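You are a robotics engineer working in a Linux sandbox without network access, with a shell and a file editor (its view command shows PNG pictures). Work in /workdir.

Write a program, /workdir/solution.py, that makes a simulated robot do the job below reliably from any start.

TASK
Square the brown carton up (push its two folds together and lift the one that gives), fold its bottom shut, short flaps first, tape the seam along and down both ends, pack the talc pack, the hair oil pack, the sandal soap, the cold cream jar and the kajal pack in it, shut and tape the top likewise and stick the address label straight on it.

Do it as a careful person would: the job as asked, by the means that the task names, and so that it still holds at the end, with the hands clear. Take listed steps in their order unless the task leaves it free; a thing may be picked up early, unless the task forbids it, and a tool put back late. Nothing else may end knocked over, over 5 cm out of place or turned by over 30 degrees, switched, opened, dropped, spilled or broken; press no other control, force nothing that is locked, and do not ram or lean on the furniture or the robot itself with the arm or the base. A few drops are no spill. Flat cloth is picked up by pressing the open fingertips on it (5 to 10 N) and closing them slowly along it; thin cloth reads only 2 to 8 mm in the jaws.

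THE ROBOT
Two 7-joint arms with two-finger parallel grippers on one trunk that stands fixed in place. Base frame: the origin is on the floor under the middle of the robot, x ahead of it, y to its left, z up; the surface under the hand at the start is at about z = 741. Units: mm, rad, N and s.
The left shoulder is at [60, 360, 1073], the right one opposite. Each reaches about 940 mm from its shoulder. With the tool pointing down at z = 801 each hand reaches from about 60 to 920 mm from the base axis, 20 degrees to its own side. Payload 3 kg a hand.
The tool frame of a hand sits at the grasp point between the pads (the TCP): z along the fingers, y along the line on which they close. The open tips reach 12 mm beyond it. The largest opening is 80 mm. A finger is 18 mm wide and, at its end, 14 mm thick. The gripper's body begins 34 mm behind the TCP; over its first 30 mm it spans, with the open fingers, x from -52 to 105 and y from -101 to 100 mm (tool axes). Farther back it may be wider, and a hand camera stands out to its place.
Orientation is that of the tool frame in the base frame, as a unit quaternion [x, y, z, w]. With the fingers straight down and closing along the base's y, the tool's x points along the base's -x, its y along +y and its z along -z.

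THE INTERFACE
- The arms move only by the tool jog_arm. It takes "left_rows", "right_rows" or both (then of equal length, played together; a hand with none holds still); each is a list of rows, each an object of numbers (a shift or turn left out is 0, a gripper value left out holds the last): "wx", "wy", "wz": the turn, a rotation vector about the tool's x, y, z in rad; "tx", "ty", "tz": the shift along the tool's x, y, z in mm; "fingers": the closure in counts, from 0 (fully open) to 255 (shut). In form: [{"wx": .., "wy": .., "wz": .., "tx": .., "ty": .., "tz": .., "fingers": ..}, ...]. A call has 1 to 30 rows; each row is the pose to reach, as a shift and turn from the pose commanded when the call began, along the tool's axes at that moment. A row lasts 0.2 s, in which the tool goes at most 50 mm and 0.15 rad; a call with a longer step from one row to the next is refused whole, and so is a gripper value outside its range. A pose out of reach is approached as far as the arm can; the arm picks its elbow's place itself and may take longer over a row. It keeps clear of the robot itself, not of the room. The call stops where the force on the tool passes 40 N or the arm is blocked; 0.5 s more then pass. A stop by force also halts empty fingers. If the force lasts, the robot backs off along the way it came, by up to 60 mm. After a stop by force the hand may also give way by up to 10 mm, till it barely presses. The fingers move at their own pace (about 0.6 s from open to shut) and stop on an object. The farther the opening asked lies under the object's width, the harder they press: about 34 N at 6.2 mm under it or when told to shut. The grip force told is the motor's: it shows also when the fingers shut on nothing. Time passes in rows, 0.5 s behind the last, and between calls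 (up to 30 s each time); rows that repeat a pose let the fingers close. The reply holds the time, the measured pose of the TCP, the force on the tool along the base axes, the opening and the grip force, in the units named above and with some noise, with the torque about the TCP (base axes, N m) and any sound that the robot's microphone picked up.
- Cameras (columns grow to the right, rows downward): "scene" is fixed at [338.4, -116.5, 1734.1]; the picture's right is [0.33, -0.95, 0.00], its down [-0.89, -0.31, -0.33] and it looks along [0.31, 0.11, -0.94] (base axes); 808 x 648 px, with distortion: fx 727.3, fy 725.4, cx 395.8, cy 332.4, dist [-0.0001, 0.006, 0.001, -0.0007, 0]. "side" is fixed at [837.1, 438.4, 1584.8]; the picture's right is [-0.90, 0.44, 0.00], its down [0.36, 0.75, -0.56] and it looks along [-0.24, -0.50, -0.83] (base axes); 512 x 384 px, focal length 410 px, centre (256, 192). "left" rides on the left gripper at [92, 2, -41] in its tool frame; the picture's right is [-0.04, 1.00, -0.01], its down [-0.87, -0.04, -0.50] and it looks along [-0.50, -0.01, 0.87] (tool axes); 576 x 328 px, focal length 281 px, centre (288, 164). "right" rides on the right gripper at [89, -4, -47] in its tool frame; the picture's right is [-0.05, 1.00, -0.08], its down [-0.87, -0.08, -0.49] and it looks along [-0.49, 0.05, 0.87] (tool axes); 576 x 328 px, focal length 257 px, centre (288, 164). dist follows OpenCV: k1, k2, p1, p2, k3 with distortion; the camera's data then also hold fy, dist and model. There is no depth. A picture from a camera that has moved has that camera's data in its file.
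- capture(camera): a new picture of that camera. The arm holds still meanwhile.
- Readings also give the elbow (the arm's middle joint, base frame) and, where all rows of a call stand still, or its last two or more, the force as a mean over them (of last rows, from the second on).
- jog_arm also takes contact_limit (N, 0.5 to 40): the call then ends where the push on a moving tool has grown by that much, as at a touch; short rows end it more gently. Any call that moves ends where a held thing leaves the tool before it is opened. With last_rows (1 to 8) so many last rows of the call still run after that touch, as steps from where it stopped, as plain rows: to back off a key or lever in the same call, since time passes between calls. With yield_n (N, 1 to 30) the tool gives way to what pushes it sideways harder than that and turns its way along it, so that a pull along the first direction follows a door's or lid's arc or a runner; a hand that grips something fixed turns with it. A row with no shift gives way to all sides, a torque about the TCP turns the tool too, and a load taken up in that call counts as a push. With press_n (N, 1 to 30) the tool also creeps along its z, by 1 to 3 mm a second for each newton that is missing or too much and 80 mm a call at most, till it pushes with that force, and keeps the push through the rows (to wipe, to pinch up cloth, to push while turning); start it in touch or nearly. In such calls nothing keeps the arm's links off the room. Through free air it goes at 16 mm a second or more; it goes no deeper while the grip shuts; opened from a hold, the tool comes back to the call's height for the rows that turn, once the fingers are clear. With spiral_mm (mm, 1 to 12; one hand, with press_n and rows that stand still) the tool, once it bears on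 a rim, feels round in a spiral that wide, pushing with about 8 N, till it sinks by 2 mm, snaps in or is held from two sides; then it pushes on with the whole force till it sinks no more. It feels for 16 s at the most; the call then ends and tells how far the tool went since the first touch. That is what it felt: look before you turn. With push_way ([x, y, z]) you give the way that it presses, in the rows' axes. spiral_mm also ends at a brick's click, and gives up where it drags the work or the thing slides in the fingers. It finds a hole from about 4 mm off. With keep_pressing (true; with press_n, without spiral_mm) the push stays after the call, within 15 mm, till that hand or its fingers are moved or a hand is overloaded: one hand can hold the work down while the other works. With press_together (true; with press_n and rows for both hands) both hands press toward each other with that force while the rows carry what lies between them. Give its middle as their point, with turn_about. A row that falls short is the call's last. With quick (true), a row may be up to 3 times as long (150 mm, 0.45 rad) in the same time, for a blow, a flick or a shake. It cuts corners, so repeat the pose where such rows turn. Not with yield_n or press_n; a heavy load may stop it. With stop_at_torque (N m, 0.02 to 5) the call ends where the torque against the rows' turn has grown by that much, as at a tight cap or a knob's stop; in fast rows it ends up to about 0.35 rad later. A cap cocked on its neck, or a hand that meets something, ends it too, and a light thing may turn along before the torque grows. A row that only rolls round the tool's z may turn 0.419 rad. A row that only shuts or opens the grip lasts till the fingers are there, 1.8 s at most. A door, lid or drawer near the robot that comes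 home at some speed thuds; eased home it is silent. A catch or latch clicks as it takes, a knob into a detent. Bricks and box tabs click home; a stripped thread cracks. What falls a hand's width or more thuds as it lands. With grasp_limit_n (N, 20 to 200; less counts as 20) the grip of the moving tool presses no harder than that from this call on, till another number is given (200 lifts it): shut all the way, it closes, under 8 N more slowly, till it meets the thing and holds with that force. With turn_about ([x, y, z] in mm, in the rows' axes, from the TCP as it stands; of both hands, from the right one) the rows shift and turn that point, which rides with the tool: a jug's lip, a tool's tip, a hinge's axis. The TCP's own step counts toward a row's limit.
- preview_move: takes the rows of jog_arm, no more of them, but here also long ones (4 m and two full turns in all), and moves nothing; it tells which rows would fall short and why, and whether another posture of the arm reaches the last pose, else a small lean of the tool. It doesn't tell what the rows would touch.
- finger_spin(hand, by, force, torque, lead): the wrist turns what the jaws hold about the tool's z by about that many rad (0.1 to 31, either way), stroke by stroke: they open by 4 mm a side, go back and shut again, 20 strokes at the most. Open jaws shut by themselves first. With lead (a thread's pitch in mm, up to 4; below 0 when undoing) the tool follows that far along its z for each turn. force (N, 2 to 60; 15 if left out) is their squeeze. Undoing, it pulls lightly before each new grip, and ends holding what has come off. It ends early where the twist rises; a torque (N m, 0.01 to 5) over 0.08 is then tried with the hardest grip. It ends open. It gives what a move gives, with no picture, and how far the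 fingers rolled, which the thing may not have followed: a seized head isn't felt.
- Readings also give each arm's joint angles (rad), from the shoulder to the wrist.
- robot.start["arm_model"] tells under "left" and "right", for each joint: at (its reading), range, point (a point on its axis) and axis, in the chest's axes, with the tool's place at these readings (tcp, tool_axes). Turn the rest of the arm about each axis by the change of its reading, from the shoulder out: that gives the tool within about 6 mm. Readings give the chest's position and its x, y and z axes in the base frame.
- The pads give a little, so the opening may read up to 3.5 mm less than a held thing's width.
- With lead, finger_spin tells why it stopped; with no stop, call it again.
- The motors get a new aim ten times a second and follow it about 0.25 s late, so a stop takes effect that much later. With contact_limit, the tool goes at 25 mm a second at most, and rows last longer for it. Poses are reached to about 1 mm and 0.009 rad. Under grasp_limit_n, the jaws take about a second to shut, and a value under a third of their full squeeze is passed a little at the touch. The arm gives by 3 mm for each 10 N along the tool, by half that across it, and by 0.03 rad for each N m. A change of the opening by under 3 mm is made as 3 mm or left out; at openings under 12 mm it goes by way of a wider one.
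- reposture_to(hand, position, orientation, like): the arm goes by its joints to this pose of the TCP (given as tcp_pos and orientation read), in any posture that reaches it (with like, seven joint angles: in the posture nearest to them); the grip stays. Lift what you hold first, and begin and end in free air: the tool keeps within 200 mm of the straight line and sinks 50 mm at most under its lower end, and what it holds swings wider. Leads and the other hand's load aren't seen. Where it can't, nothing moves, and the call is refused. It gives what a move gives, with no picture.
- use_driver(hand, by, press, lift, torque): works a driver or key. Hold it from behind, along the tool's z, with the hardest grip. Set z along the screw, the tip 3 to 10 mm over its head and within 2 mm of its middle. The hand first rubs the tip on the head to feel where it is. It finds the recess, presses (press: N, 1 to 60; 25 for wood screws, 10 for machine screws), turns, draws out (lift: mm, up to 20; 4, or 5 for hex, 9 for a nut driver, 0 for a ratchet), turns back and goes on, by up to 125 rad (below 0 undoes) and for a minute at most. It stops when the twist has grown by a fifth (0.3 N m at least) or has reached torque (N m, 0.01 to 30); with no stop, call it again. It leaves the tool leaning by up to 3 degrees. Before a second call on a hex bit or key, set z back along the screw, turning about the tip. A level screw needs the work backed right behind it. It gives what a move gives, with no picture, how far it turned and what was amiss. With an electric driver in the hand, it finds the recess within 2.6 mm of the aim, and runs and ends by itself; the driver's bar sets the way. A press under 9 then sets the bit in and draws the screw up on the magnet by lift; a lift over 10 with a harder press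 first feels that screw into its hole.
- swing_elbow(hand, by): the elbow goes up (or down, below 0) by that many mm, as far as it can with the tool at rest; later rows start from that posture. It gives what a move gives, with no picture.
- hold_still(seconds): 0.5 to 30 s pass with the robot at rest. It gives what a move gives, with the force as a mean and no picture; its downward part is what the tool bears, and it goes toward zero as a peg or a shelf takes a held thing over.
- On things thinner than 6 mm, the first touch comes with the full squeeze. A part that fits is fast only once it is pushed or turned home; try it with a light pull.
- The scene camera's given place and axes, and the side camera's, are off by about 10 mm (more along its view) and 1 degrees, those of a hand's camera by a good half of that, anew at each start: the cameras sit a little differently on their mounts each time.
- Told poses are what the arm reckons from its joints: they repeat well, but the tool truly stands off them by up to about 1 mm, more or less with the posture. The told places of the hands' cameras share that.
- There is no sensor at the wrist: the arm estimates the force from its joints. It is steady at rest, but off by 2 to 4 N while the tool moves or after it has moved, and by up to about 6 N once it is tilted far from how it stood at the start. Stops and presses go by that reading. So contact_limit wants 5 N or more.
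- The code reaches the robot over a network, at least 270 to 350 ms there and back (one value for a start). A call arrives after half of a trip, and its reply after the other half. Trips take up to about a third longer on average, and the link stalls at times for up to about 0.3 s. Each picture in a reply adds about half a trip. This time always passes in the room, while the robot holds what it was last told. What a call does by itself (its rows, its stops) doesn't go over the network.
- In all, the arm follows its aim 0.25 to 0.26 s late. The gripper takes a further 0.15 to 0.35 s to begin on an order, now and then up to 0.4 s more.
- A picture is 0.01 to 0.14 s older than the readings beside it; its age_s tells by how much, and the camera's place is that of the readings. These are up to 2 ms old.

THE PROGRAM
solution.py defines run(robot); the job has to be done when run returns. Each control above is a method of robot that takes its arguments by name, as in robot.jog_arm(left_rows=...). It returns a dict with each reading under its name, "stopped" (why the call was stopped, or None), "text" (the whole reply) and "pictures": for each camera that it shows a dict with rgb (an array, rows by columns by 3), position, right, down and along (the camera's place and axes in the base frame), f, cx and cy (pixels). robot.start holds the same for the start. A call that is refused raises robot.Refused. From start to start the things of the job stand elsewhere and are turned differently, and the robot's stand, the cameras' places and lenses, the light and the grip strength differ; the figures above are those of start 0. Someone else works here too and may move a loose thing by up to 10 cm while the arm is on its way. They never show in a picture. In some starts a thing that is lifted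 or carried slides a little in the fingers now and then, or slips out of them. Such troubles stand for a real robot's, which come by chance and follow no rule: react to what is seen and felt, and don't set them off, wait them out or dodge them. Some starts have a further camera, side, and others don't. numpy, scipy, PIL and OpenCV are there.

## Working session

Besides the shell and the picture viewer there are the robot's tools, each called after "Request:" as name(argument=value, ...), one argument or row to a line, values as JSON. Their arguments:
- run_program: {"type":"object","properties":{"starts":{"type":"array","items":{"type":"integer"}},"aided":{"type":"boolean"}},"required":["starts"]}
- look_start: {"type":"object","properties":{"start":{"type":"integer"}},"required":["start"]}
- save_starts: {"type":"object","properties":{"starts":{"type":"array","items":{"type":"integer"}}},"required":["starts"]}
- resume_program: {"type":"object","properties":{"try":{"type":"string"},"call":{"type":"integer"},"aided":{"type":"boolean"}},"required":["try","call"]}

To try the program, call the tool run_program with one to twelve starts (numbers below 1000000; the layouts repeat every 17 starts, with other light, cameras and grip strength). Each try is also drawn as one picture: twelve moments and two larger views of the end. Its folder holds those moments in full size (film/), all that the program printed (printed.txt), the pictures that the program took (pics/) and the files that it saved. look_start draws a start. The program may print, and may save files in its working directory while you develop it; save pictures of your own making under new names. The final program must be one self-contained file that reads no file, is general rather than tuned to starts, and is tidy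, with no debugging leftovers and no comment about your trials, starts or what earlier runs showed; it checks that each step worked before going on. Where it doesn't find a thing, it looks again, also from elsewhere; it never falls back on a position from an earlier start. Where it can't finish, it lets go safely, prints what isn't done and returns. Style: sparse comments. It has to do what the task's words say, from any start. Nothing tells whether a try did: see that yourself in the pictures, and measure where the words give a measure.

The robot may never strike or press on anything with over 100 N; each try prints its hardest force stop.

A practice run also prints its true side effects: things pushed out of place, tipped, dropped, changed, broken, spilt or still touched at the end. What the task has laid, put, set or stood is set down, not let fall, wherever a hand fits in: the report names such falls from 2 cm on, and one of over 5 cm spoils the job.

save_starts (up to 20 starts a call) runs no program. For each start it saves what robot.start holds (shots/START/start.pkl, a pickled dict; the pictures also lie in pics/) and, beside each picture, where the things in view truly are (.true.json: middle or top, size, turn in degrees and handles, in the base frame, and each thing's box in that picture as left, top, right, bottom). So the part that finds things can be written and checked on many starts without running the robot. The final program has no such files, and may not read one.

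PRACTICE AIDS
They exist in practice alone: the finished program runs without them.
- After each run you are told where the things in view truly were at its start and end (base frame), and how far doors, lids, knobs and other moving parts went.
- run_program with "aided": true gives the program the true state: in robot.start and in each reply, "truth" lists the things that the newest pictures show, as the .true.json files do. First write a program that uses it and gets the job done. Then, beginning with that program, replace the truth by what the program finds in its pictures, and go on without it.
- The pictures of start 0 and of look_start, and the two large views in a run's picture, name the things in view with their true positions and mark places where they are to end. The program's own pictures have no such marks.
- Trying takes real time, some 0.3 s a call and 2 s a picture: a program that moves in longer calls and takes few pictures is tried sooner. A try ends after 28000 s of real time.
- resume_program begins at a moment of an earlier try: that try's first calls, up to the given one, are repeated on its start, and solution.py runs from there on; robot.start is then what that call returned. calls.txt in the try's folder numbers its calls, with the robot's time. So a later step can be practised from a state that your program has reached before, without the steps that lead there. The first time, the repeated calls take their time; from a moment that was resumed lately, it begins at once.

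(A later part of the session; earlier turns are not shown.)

```bash
cd /workdir; wc -l src/*.py dev.py
```

```text
   99 src/a_base.py
   88 src/a_kin.py
  145 src/b_arms.py
  200 src/c_cam.py
   44 src/d_shapes.py
  256 src/e_carton.py
  108 src/f_tape.py
  234 src/g_goods.py
  244 src/h_eyes.py
  144 src/i_job.py
  254 dev.py
 1816 total
```

```bash
cd /workdir; cat src/a_base.py src/a_kin.py src/b_arms.py
```

```text
import re
from itertools import combinations, product

import cv2
import numpy as np
from scipy import ndimage
from scipy.optimize import least_squares
from scipy.spatial.transform import Rotation

HANDS = ("left", "right")
EX, EY, EZ = np.eye(3)
rad, deg = np.radians, np.degrees
SIDES = tuple(zip(HANDS, (1, -1)))
TABLE = 741.0


class Failed(Exception):
    pass


class Unseen(Failed):
    pass


# ---------------------------------------------------------------- geometry

def unit(v):
    v = np.asarray(v, float)
    return v / np.linalg.norm(v)


def sin(angle):
    return np.sin(rad(angle))


def cos(angle):
    return np.cos(rad(angle))


def wrap(angle, period=360.0):
    return (angle + period / 2) % period - period / 2


def heading(v):
    return deg(np.arctan2(v[1], v[0]))


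def rot(axis, angle):
    return cv2.Rodrigues(unit(axis) * rad(angle))[0]


def pose(p=(0, 0, 0), R=np.eye(3)):
    T = np.eye(4)
    T[:3, :3], T[:3, 3] = R, p
    return T


def inv(T):
    return pose(-T[:3, :3].T @ T[:3, 3], T[:3, :3].T)


def apply(T, points):
    return np.asarray(points, float) @ T[:3, :3].T + T[:3, 3]


def flat_pose(x, y, z, yaw):
    return pose((x, y, z), rot(EZ, yaw))


def shifted(T, by):
    return pose(T[:3, 3] + np.asarray(by, float), T[:3, :3])


def turn_about(point, axis, angle):
    R = rot(axis, angle)
    return pose(np.asarray(point, float) - R @ point, R)


def aim(z, x):
    """Tool axes with the fingers along z and the camera's side toward x."""
    z = unit(z)
    y = unit(np.cross(z, x))
    return np.column_stack([np.cross(y, z), y, z])


def rotvec(R):
    return Rotation.from_matrix(R).as_rotvec()


def gap(A, B):
    return np.linalg.norm(A[:3, 3] - B[:3, 3]), np.linalg.norm(rotvec(A[:3, :3].T @ B[:3, :3]))


def blend(A, B, s):
    turn = Rotation.from_rotvec(rotvec(A[:3, :3].T @ B[:3, :3]) * s).as_matrix()
    return pose(A[:3, 3] * (1 - s) + B[:3, 3] * s, A[:3, :3] @ turn)


DOWN = aim(-EZ, -EX)


class Chain:
    """One arm's joints, to foresee what it can reach."""

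    def __init__(self, model, chest):
        self.zero = np.array(model["at"])
        self.low, self.high = np.array(model["range"]).T
        self.points = apply(chest, model["point"])
        self.axes = np.array([chest[:3, :3] @ unit(a) for a in model["axis"]])
        self.skew = np.array([np.cross(np.eye(3), a) for a in self.axes])
        self.skew2 = self.skew @ self.skew
        self.tool = chest @ pose(model["tcp"], Rotation.from_matrix(np.array(model["tool_axes"]).T).as_matrix())
        self.shoulder = self.points[0]
        self.low[3] = max(self.low[3], 0.55)
        self.wary = np.array([0.1, 0.1, 0.1, 0, 0.1, 0.1, 0.2])

    def forward(self, q):
        d = (q - self.zero)[:, None, None]
        turns = np.eye(3) + np.sin(d) * self.skew + (1 - np.cos(d)) * self.skew2
        R, p = np.eye(3), np.zeros(3)
        points, axes = np.empty((7, 3)), np.empty((7, 3))
        for i in range(7):
            points[i], axes[i] = R @ self.points[i] + p, R @ self.axes[i]
            R = R @ turns[i]
            p = points[i] - R @ self.points[i]
        return pose(p, R) @ self.tool, points, axes

    def wrist(self, T):
        back = T[:3, 3] - 207 * T[:3, 2]
        toward = self.shoulder - back
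        return back + 88 * unit(toward - toward @ T[:3, 2] * T[:3, 2])

    def span(self, T):
        """From the shoulder to the wrist; the stretched arm has 720."""
        return np.linalg.norm(self.wrist(T) - self.shoulder)

    def solve(self, goal, q, steps=25):
        """Joint angles near q for that pose, and by how many mm they miss it."""
        q = q.copy()
        for k in range(steps + 1):
            T, points, axes = self.forward(q)
            error = np.r_[(goal[:3, 3] - T[:3, 3]) / 300, cv2.Rodrigues(goal[:3, :3] @ T[:3, :3].T)[0][:, 0]]
            miss = 300 * np.linalg.norm(error)
            if k == steps or (miss < 0.5 and k >= 2):
                return q, miss
            J = np.vstack([np.cross(axes, T[:3, 3] - points).T / 300, axes.T])
            ease = 0.3 * (np.maximum(self.low + 0.5 - q, 0) - np.maximum(q - self.high + 0.5, 0)) * (k < steps - 8)
            for _ in range(2):
                back = J.T @ np.linalg.inv(J @ J.T + 0.002 * np.eye(6))
                dq = back @ error + ease - back @ (J @ ease)
                ended = ((q <= self.low) & (dq < 0)) | ((q >= self.high) & (dq > 0))
                if not ended.any():
                    break
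                J[:, ended] = 0
            q = np.clip(q + dq / max(1.0, np.abs(dq).max() / 0.3), self.low, self.high)

    def follow(self, q, poses):
        """The posture at the end of the way, and the least room on it; below 0 if the way fails."""
        room, here = 9.0, self.forward(q)[0]
        for goal in poses:
            d, a = gap(here, goal)
            n = int(max(d / 80, a / 0.3)) + 1
            for i in range(n):
                q, miss = self.solve(blend(here, goal, (i + 1) / n), q)
                if miss > 1.5:
                    return q, -miss
                elbow = self.forward(q)[1][3] - self.shoulder
                room = min(room, max(0, (np.minimum(q - self.low, self.high - q) - self.wary).min()), (elbow[2] + 90) / 300,
                           0.15 + abs(q[5]) / 2)
            here = goal
        return q, room

    def posture(self, poses, near):
        """A posture at the first pose, with the elbow up, from which the others are best followed; and its room."""
        toward = rad(heading(poses[0][:3, 3] - 200 * poses[0][:3, 2] - self.shoulder))
        side = np.sign(self.shoulder[1])
        seeds = [near] + [np.array([toward + side * swing, 0.5, -side * swing, 1.7, q5, 0.9, q7])
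                          for swing in (0.0, 0.7) for q5 in (-1.3, 0.0, 1.3) for q7 in (-2.4, 0.8)]
        best = (-np.inf, near, -9.0)
        for seed in seeds:
            q, miss = self.solve(poses[0], seed, 50)
            if miss < 1.0:
                room = self.follow(q, poses)[1]
                score = min(room, 0.5) - 0.02 * np.abs(q - near).sum()
                if score > best[0]:
                    best = (score, q, room)
        return best[1:]


# ---------------------------------------------------------------- arms

class Arms:
    """Moves the tools through poses of the base frame and keeps track of what is commanded."""

    def __init__(self, robot):
        self.robot = robot
        self.last = robot.start
        self.cmd = {h: self.measured(h) for h in HANDS}
        chest = pose(self.last["chest position"], np.array(self.last["chest axes"]).T)
        self.chain = {h: Chain(self.last["arm_model"][h], chest) for h in HANDS}
        self.high = TABLE + 310
        self.heard = []

    def measured(self, hand):
        return pose(self.last[hand + "_tcp_pos"], Rotation.from_quat(self.last[hand + "_orientation"]).as_matrix())

    def force(self, hand):
        return np.array(self.last[hand + "_force"], float)

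    def width(self, hand):
        return self.last[hand + "_grip_width"]

    def joints(self, hand):
        return np.array(self.last[hand + "_joint angles"], float)

    def call(self, control, **args):
        reply = getattr(self.robot, control)(**args)
        self.last = {**self.last, **reply}
        for sounds in re.findall(r"heard: (.*)", reply["text"]):
            self.heard += re.findall(r"\w+", sounds)
        return reply

    def rows(self, hand, poses, openings):
        rows = []
        for T, opening in zip(poses, openings):
            D = inv(self.cmd[hand]) @ T
            row = dict(zip(("tx", "ty", "tz", "wx", "wy", "wz"), map(float, np.r_[D[:3, 3], rotvec(D[:3, :3])])))
            if opening is not None:
                row["fingers"] = int(round(255 * (1 - np.clip(opening, 0, 80) / 80)))
            rows.append(row)
        return rows

    def move(self, ways, step=45.0, turn=0.14, opening=None, holding=False, **options):
        """ways: a pose or a list of poses for each hand, or a list of such with one pose each.
        opening: one for all, or one for each pose. Returns why the move was stopped, or None."""
        if isinstance(ways, list):
            ways = {h: [w[h] for w in ways] for h in ways[0]}
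        ways = {h: [w] if isinstance(w, np.ndarray) else list(w) for h, w in ways.items()}
        legs = max(map(len, ways.values()))
        ways = {h: [self.cmd[h]] + w + w[-1:] * (legs - len(w)) for h, w in ways.items()}
        dense, openings = {h: [] for h in ways}, []
        for k in range(legs):
            spans = [gap(w[k], w[k + 1]) for w in ways.values()]
            n = max(1, int(np.ceil(max(max(d / step, a / turn) for d, a in spans) - 1e-6)))
            openings += [opening[k] if np.ndim(opening) else opening] * n
            for h, w in ways.items():
                dense[h] += [blend(w[k], w[k + 1], (i + 1) / n) for i in range(n)]
        k = 0
        while k < len(openings):
            part = {h: d[k:k + 30] for h, d in dense.items()}
            reply = self.call("jog_arm", **{h + "_rows": self.rows(h, d, openings[k:]) for h, d in part.items()}, **options)
            why = reply["stopped"] or ("out of reach" if "out of reach" in reply["text"] else None)
            for h, d in part.items():
                self.cmd[h] = d[-1]
                if why or "press_n" in options:
                    self.resync(h)
            row = re.search(r"stopped in row (\d+)", reply["text"])
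            if why and (holding or "left the tool" not in reply["text"]):
                return why
            k += int(row.group(1)) if row else 30
        return None

    def resync(self, hand):
        self.cmd[hand] = self.measured(hand)

    def grip(self, hands, opening, **options):
        hands = [hands] if isinstance(hands, str) else hands
        self.move({h: self.cmd[h] for h in hands}, opening=opening, **options)
        return self.width(hands[0])

    def go(self, ways, **options):
        why = self.move(ways, **options)
        if why:
            raise Failed("a move was stopped: " + why)

    def reposture(self, hand, goal, q, depth=0):
        try:
            reply = self.call("reposture_to", hand=hand, position=goal[:3, 3].tolist(), like=q.tolist(),
                              orientation=Rotation.from_matrix(goal[:3, :3]).as_quat().tolist())
        except self.robot.Refused as refusal:
            if depth > 2:
                raise Failed(f"the {hand} arm finds no way: {refusal}")
            chain, half = self.chain[hand], (self.joints(hand) + q) / 2
            middle = pose((self.cmd[hand][:3, 3] + goal[:3, 3]) / 2 + 40 * EZ, chain.forward(half)[0][:3, :3])
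            half = chain.solve(middle, half, 40)[0]
            self.reposture(hand, chain.forward(half)[0], half, depth + 1)
            return self.reposture(hand, goal, q, depth + 1)
        self.cmd[hand] = goal
        if reply["stopped"]:
            self.resync(hand)
            raise Failed("a move was stopped: " + reply["stopped"])

    def above(self, hand, T):
        inward = unit((self.chain[hand].shoulder - T[:3, 3]) * (1, 1, 0))
        rise = max(self.high - T[2, 3], 0.0)
        return shifted(T, rise * (EZ + 0.12 * inward))

    def reaches(self, hand, way, room=0.05):
        return self.chain[hand].posture([self.above(hand, way[0])] + way, self.joints(hand))[1] > room

    def bring(self, hand, way, opening=None, **options):
        """Takes the hand over everything to above the way's start, in a posture that can follow the way."""
        chain, goal = self.chain[hand], self.above(hand, way[0])
        if self.cmd[hand][2, 3] < self.high - 1:
            why = self.move({hand: self.above(hand, self.cmd[hand])}, **options)
            if why and (why != "out of reach" or self.cmd[hand][2, 3] < self.high - 200):
                raise Failed("a move was stopped: " + why)
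        room = chain.follow(self.joints(hand), [goal] + way)[1]
        if gap(self.cmd[hand], goal)[1] > 2.6:
            room = -1.0
        q, best = chain.posture([goal] + way, self.joints(hand)) if room < 0.3 else (None, room)
        if max(room, best) < 0:
            raise Failed(f"the {hand} hand can't reach {way[0][:3, 3].round()}")
        if room < 0 or room < best - 0.1:
            self.reposture(hand, goal, q)
        why = self.move({hand: goal}, opening=opening, **options)
        if why == "out of reach":
            self.reposture(hand, goal, chain.posture([goal] + way, self.joints(hand))[0])
            why = self.move({hand: goal}, opening=opening, **options)
        if why:
            raise Failed("a move was stopped: " + why)

    def bring_both(self, ways, opening):
        for hand in HANDS:
            self.bring(hand, [w[hand] for w in ways], opening)
        self.go(ways[0], step=35)

    def rest(self, hand):
        side = 1 if hand == "left" else -1
        place = pose((430, side * 520, self.high + 20), DOWN)
        if gap(self.cmd[hand], place)[0] > 20:
            self.bring(hand, [place])
```

```bash
cd /workdir; cat src/e_carton.py
```

```text
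# ---------------------------------------------------------------- the carton
# A carton's frame lies on the table under its middle, y along its length. Lying, its opening faces along x.

END, SIDE, FLAP = 114.0, 79.0, 76.0
UPRIGHT, INVERTED = 100.0, 174.0
ACROSS = flat_pose(0, 0, 0, -90)


def fences(K, half, z, tilt, roll=0.0, x=0.0):
    """Both hands with their open fingertips against two opposite walls; tilt is from level, for each or both."""
    return {h: K @ pose((x, 0, z), rot(EY, roll)) @ pose((0, s * half, 0), rot(EX, s * t) @ aim(-s * EY, EZ))
            @ pose((-7, 0, -12)) for (h, s), t in zip(SIDES, np.broadcast_to(tilt, 2))}


def flap_axes(outward, angle):
    """Along a flap from its crease, and out of its outer face; 0 is upright, 90 shut."""
    return EZ * cos(angle) - outward * sin(angle), outward * cos(angle) + EZ * sin(angle)


def tip_reach(R, normal):
    return 9 * abs(normal @ R[:, 0]) + 7 * abs(normal @ R[:, 1])


def carton_blocks(K):
    """What the carton takes up with its top flaps spread."""
    flaps = [Block(K @ flat_pose(0, 0, 0, yaw) @ pose((half, 0, UPRIGHT), rot(EY, 38)), (14, 2 * width + 8, FLAP + 4))
             for yaw, half, width in ((0, SIDE, END), (90, END, SIDE), (180, SIDE, END), (270, END, SIDE))]
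    return flaps + [Block(K, (2 * SIDE + 8, 2 * END + 8, UPRIGHT + 60))]


class Carton:
    def __init__(self, arms, eyes):
        self.arms, self.eyes = arms, eyes
        self.K, self.top, self.flaps = None, INVERTED, np.zeros(4)

    def drag(self, goal):
        arms = self.arms
        for attempt in range(7):
            F = self.K = self.eyes.flat(self.K)
            off = inv(goal) @ F
            if np.linalg.norm(off[:2, 3]) < 12 + 2 * attempt and abs(heading(off[:, 0])) < 4 + attempt:
                return
            hold = pose((-20, 0, 25), DOWN)
            arms.bring("right", [F @ hold, goal @ hold], 80)
            arms.go({"right": shifted(F @ hold, 12 * EZ)}, step=30)
            arms.move({"right": shifted(F @ hold, -10 * EZ)}, step=3, contact_limit=5)
            arms.move({"right": goal @ inv(F) @ arms.cmd["right"]}, step=8, turn=0.03, press_n=7)
            self.K = goal
        raise Failed("the flat carton doesn't slide to where both hands reach it")

    def views(self, hands, camera):
        """From the hands' own sides, with their cameras above or below."""
        likes = {hand: rot(EZ, 8) @ aim((0, -s, -1), camera) for hand, s in SIDES}
        return [self.eyes.look(hand, apply(self.K, (0, 0, 0.8 * self.top)), 190, likes[hand]) for hand in hands]

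    def see_lying(self):
        self.K, (angle,) = self.eyes.carton(self.views(HANDS, EZ), self.K, lying_shape, [76], [12])
        return angle

    def see(self, hands=HANDS, camera=EZ):
        self.locate(self.views(hands, camera))

    def locate(self, views, hidden=()):
        self.K, measures = self.eyes.carton(views, self.K, standing_shape, (self.top, 0, *self.flaps), (0, 1.5, 12, 12, 12, 12), hidden)
        self.flaps = measures[2:]
        self.eyes.fixed["carton"] = carton_blocks(self.K)

    def square(self, goal):
        """Pushes the folds together, lifts the right one and leans the walls past square, so that they stay up."""
        arms, F = self.arms, self.K

        def left(F, y, z, lean):
            return F @ pose((0, y, z), rot(EX, -lean) @ aim(-EZ, EY)) @ pose((9, 0, -12))

        def right(F, y, z):
            return F @ pose((0, y, z), rot(EX, 14) @ DOWN) @ pose((0, 30, -12))

        def rising(a, radius=None):
            s = np.interp(a, (25, 68), (0, 1))
            G, radius = blend(F, goal, s), radius or np.interp(a, (25, 45, 100, 120), (142, 146, 146, 150))
            return {"left": left(G, np.interp(a, (8, 25, 45, 68), (push, 177, 182, 186)), floor["left"] - 0.7 + 7 * s, 4 + 21 * s),
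                    "right": right(G, -35 - radius * cos(a), floor["right"] + level + radius * sin(a))}

        def beside(z):
            return {"left": left(F, 196, z, 4), "right": right(F, -196, z + 2)}

        def squeeze():
            return (arms.force("left") - arms.force("right")) @ F[:3, 1] / 2

        floor, level, push = dict.fromkeys(HANDS, 0.0), 0.0, 177
        arms.bring_both([beside(24), rising(90)], 60)
        arms.go(beside(10), step=5)
        for hand in HANDS:
            if not arms.move({hand: beside(-8)[hand]}, step=1, contact_limit=6):
                raise Failed("the table isn't felt beside the carton")
            floor[hand] = arms.cmd[hand][2, 3] - beside(0)[hand][2, 3]
            arms.go({hand: shifted(arms.cmd[hand], 2 * EZ)})
        for level, push in ((0.2, 175), (-0.6, 169), (1, 169), (-1.5, 166)):
            arms.go(rising(2), step=2)
            pushed = squeeze()
            if not arms.move([rising(a) for a in (4, 8, 13, 19, 25)], step=2.2) and 6 < squeeze() < pushed + 5:
                break
            arms.go([rising(2), beside(floor["left"] + 1)], step=3)
        else:
            raise Failed("neither fold of the carton gives")
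        arms.go([rising(a) for a in range(30, 91, 5)], step=6)
        arms.go({"left": [left(goal, 215, 50, 25), left(goal, 380, 290, 25)]})
        arms.go({"right": [rising(a)["right"] for a in range(95, 131, 5)]}, step=8)
        arms.go({"right": [rising(a, 150)["right"] for a in range(125, 84, -5)]}, step=8)
        arms.go({"right": [rising(72, 152)["right"], rising(68, 200)["right"]]}, step=8)
        self.K = goal @ pose((0, 52, 0))

    def stand(self, goal):
        """Rolls the lying carton onto its top flaps."""
        arms, K = self.arms, self.K
        lying = lambda half, z: fences(K, half, z, 12, -45, -4)
        standing = lambda half, z: fences(goal, half, z, 12, 45, 26)
        arms.bring_both([lying(END + 30, 200), lying(END, 105), standing(END, 128)], 64)
        arms.go(lying(END + 25, 105), step=30)
        arms.go(lying(END - 4, 105), step=4)
        arms.go(lying(END - 4, 180), step=10)
        arms.go([fences(blend(K, goal, s), END - 4, 180, 12, 90 * s - 45, 30 * s - 4) for s in np.linspace(0, 1, 19)], turn=0.03)
        arms.go([standing(END - 4, 140), standing(END - 4, 128)], step=6)
        arms.go([standing(END + 8, 128), standing(END + 40, 150)], step=6)
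        self.K = goal

    def shut(self):
        """At each end one finger folds and holds the short flap while the other, closing, draws a long flap over it."""
        arms, K = self.arms, self.K @ pose((0, 0, self.top - 2))

        def hands(short, side, x, long=None, r=50, out=0, up=0):
            poses = {}
            for h, s in SIDES:
                roll, span = 18, 94
                for _ in range(4):
                    R = rot(EY, -side * roll) @ rot(EX, s * 22) @ aim(-s * EY, EZ)
                    along, face = flap_axes(s * EY, short)
                    tip = (side * x, s * (END - 2 + out), up - 4 + max(roll - 35, 0) / 10) \
                        + np.interp(short, (-40, -5), (50, 26)) * along + face * (2 + tip_reach(R, face) - np.clip(short / 5, 0, 4))
                    if long is not None:
                        along, face = flap_axes(side * EX, long)
                        v = (side * (SIDE - 2), tip[1], 0) + r * along + face * (2 + tip_reach(R, face)) - tip
                        roll, span = deg(np.arctan2(v[2], side * v[0])), min(94, np.linalg.norm(v))
                poses[h] = K @ pose(tip + R[:, 1] * np.sign(R[0, 1]) * side * span / 2, R) @ pose((0, 0, -12))
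            return poses, span - 14

        def through(steps, **options):
            arms.go([p for p, _ in steps], opening=[o for _, o in steps], **options)

        first, second, start = (6, 3, 69, 50), (-10, 18, 99, 54), -42 if min(self.flaps[1::2]) < -12 else -7
        arms.bring_both([hands(start, -1, 6, out=35)[0], hands(105, -1, 6, 60)[0], hands(105, 1, 6, 60)[0]], 80)
        through([hands(f, -1, 6) for f in range(start, 106, 7)], step=6)
        for k, (side, (x, g0, g1, r)) in enumerate(((-1, first), (1, first), (1, second), (-1, second))):
            if k % 2:
                through([hands(80, side, x + 14, out=45, up=10), hands(80, side, x + 14, up=10)], step=8)
            if k:
                through([hands(80, side, x, up=10), hands(105, side, x)], step=6)
            through([hands(105, side, x, g, r) for g in (*range(g0, g1, 3), *range(g1, g1 - 56, -4))], step=2.5)
            through([hands(80, side, x, g1 - 58, r, out=out, up=10) for out in ((0,) if k == 1 else (0, 45))], step=10)
        straddle = lambda y, z: fences(K, y, z, 22)
        arms.go([straddle(140, 105), straddle(68, 105)], opening=80, step=15)
        angles = (30, 45, 60, 75, 90)
        arms.go([straddle(68, 60 * cos(g) + 17) for g in angles], opening=[min(80, 158 - 120 * sin(g)) for g in angles], step=5)
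        arms.go([straddle(68, 95), straddle(END + 30, 95)], step=12)
        self.flaps = np.array([48, 88, 48, 88])

    def slide(self, goal):
        """Slides the shut carton by two opposite corners, each between the fingers of a hand; this also centres it."""
        arms, K = self.arms, self.K

        def hands(K, out, up=0):
            yaw = 0.45 * heading(K[:, 0]) - 11 - heading(K[:, 0])
            corner = pose((SIDE - 25 * cos(yaw), END + 25 * sin(yaw), self.top - 22 + up), rot(EZ, yaw)) @ pose((0, out + 2.5, 0))
            return {h: K @ flat_pose(0, 0, 0, 90 - 90 * s) @ corner @ pose(R=rot(EX, 42 - 6 * s) @ aim(-EY, EZ))
                    @ pose((-7, 0, -12)) for h, s in SIDES}

        arms.bring_both([hands(K, 50, 30), hands(K, 0), hands(goal, 0), hands(goal, 40, 40)], 50)
        arms.go(hands(K, 25), step=10)
        arms.go(hands(K, 0), step=3)
        arms.go([hands(blend(K, goal, s), 0) for s in np.linspace(0, 1, 25)], step=8)
        arms.go([hands(goal, 10), hands(goal, 40, 40)], step=6)
        self.K = goal

    def turn_over(self, goal):
        """Takes the carton by its long walls, which face the hands, and sets it on its taped bottom."""
        arms, start, end = self.arms, self.K @ ACROSS, goal @ ACROSS

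        def hands(K, half, z, roll):
            tilt = 10 * cos(roll)
            edge = 7 * np.sign(tilt)
            return {h: K @ pose((0, 0, z), rot(EY, roll)) @ pose((0, s * half, edge), rot(EX, s * tilt) @ aim(-s * EY, EZ))
                    @ pose((-edge, 0, -12)) for h, s in SIDES}

        low, held = 102, SIDE - 5
        turning = [hands(blend(end, start, -roll / 180), held, 205, roll) for roll in range(-180, 1, 5)]
        arms.bring_both([hands(start, SIDE + 25, 200, -180)] + turning[::6] + [hands(end, held, INVERTED - low, 0)], 80)
        arms.go(hands(start, SIDE + 22, low, -180), step=25)
        arms.go(hands(start, held, low, -180), step=4)
        arms.go(turning, step=12, turn=0.045)
        arms.go(hands(end, held, INVERTED - low + 12, 0), step=12)
        arms.go(hands(end, held, INVERTED - low + 1, 0), step=3)
        arms.go(hands(end, SIDE + 8, INVERTED - low + 1, 0), step=3)
        arms.go(hands(end, SIDE + 60, 220, 0), step=30)
        self.K, self.top, self.flaps = goal, UPRIGHT, np.zeros(4)

    def swing(self, goal):
        """Turns the open carton round by its near short flap."""
        arms, goal = self.arms, goal @ flat_pose(0, 0, 0, 180)
        hold = pose((0, END - 2, UPRIGHT + FLAP - 22), DOWN)
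        way = [blend(self.K, goal, s) @ hold for s in np.linspace(0, 1, 20)]
        arms.bring("right", way, 36)
        arms.go({"right": way[0]}, step=20)
        arms.grip("right", 0, grasp_limit_n=20)
        arms.go({"right": way}, step=10, turn=0.06)
        arms.grip("right", 36)
        self.K = goal @ flat_pose(0, 0, 0, 180)

    def spread(self, short, bend=76):
        """Hooks the two flaps that face the hands from inside and bends them outward."""
        arms = self.arms
        K, half, tilts = (self.K, END, (72, 78)) if short else (self.K @ ACROSS, SIDE, (64, 72))

        def hands(angle, up=0):
            poses = {}
            for (h, s), tilt in zip(SIDES, tilts):
                R = rot(EX, s * tilt) @ aim(-s * EY, -EZ)
                along, face = flap_axes(s * EY, angle)
                behind = 20 * max(sin(90 - tilt + angle), 0)
                tip = (0, s * (half - 2), UPRIGHT - 6 + up) + 56 * along - face * (2 + tip_reach(R, face) + behind)
                poses[h] = K @ pose(tip, R) @ pose((0, 0, -12))
            return poses

        arms.bring_both([hands(10, 60), hands(10), hands(-bend)], 80)
        arms.go(hands(10), step=15)
        arms.go([hands(-f) for f in (*np.linspace(-5, bend, 14), *np.linspace(bend - 6, 12, 7))], step=7)
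        arms.go(hands(-12, 80), step=20)
        self.flaps[int(short)::2] = -35

    def unspread(self, side, goal, bend):
        """Pinches a spread long flap and bends it back upright; the carton follows to goal."""
        arms = self.arms

        def hold(K, angle, out=0):
            return K @ pose((side * (SIDE - 2 + out), 0, UPRIGHT - 2), rot(EY, -side * angle)) @ pose((0, 0, 59 - out / 4), aim(-EZ, -EY))

        way = [hold(goal, angle) for angle in np.linspace(0, bend, 8)]
        arms.bring("right", [hold(self.K, 0, 36)] + way, 80)
        arms.go({"right": hold(self.K, 0, 36)}, step=20)
        arms.grip("right", 24, grasp_limit_n=200)
        arms.go({"right": hold(self.K, 0)}, step=8, opening=0)
        arms.go({"right": way}, step=8, turn=0.06)
        arms.go({"right": way[::-1]}, step=8, turn=0.1)
        arms.grip("right", 40)
        self.K, self.flaps[1 - side] = goal, 0
```

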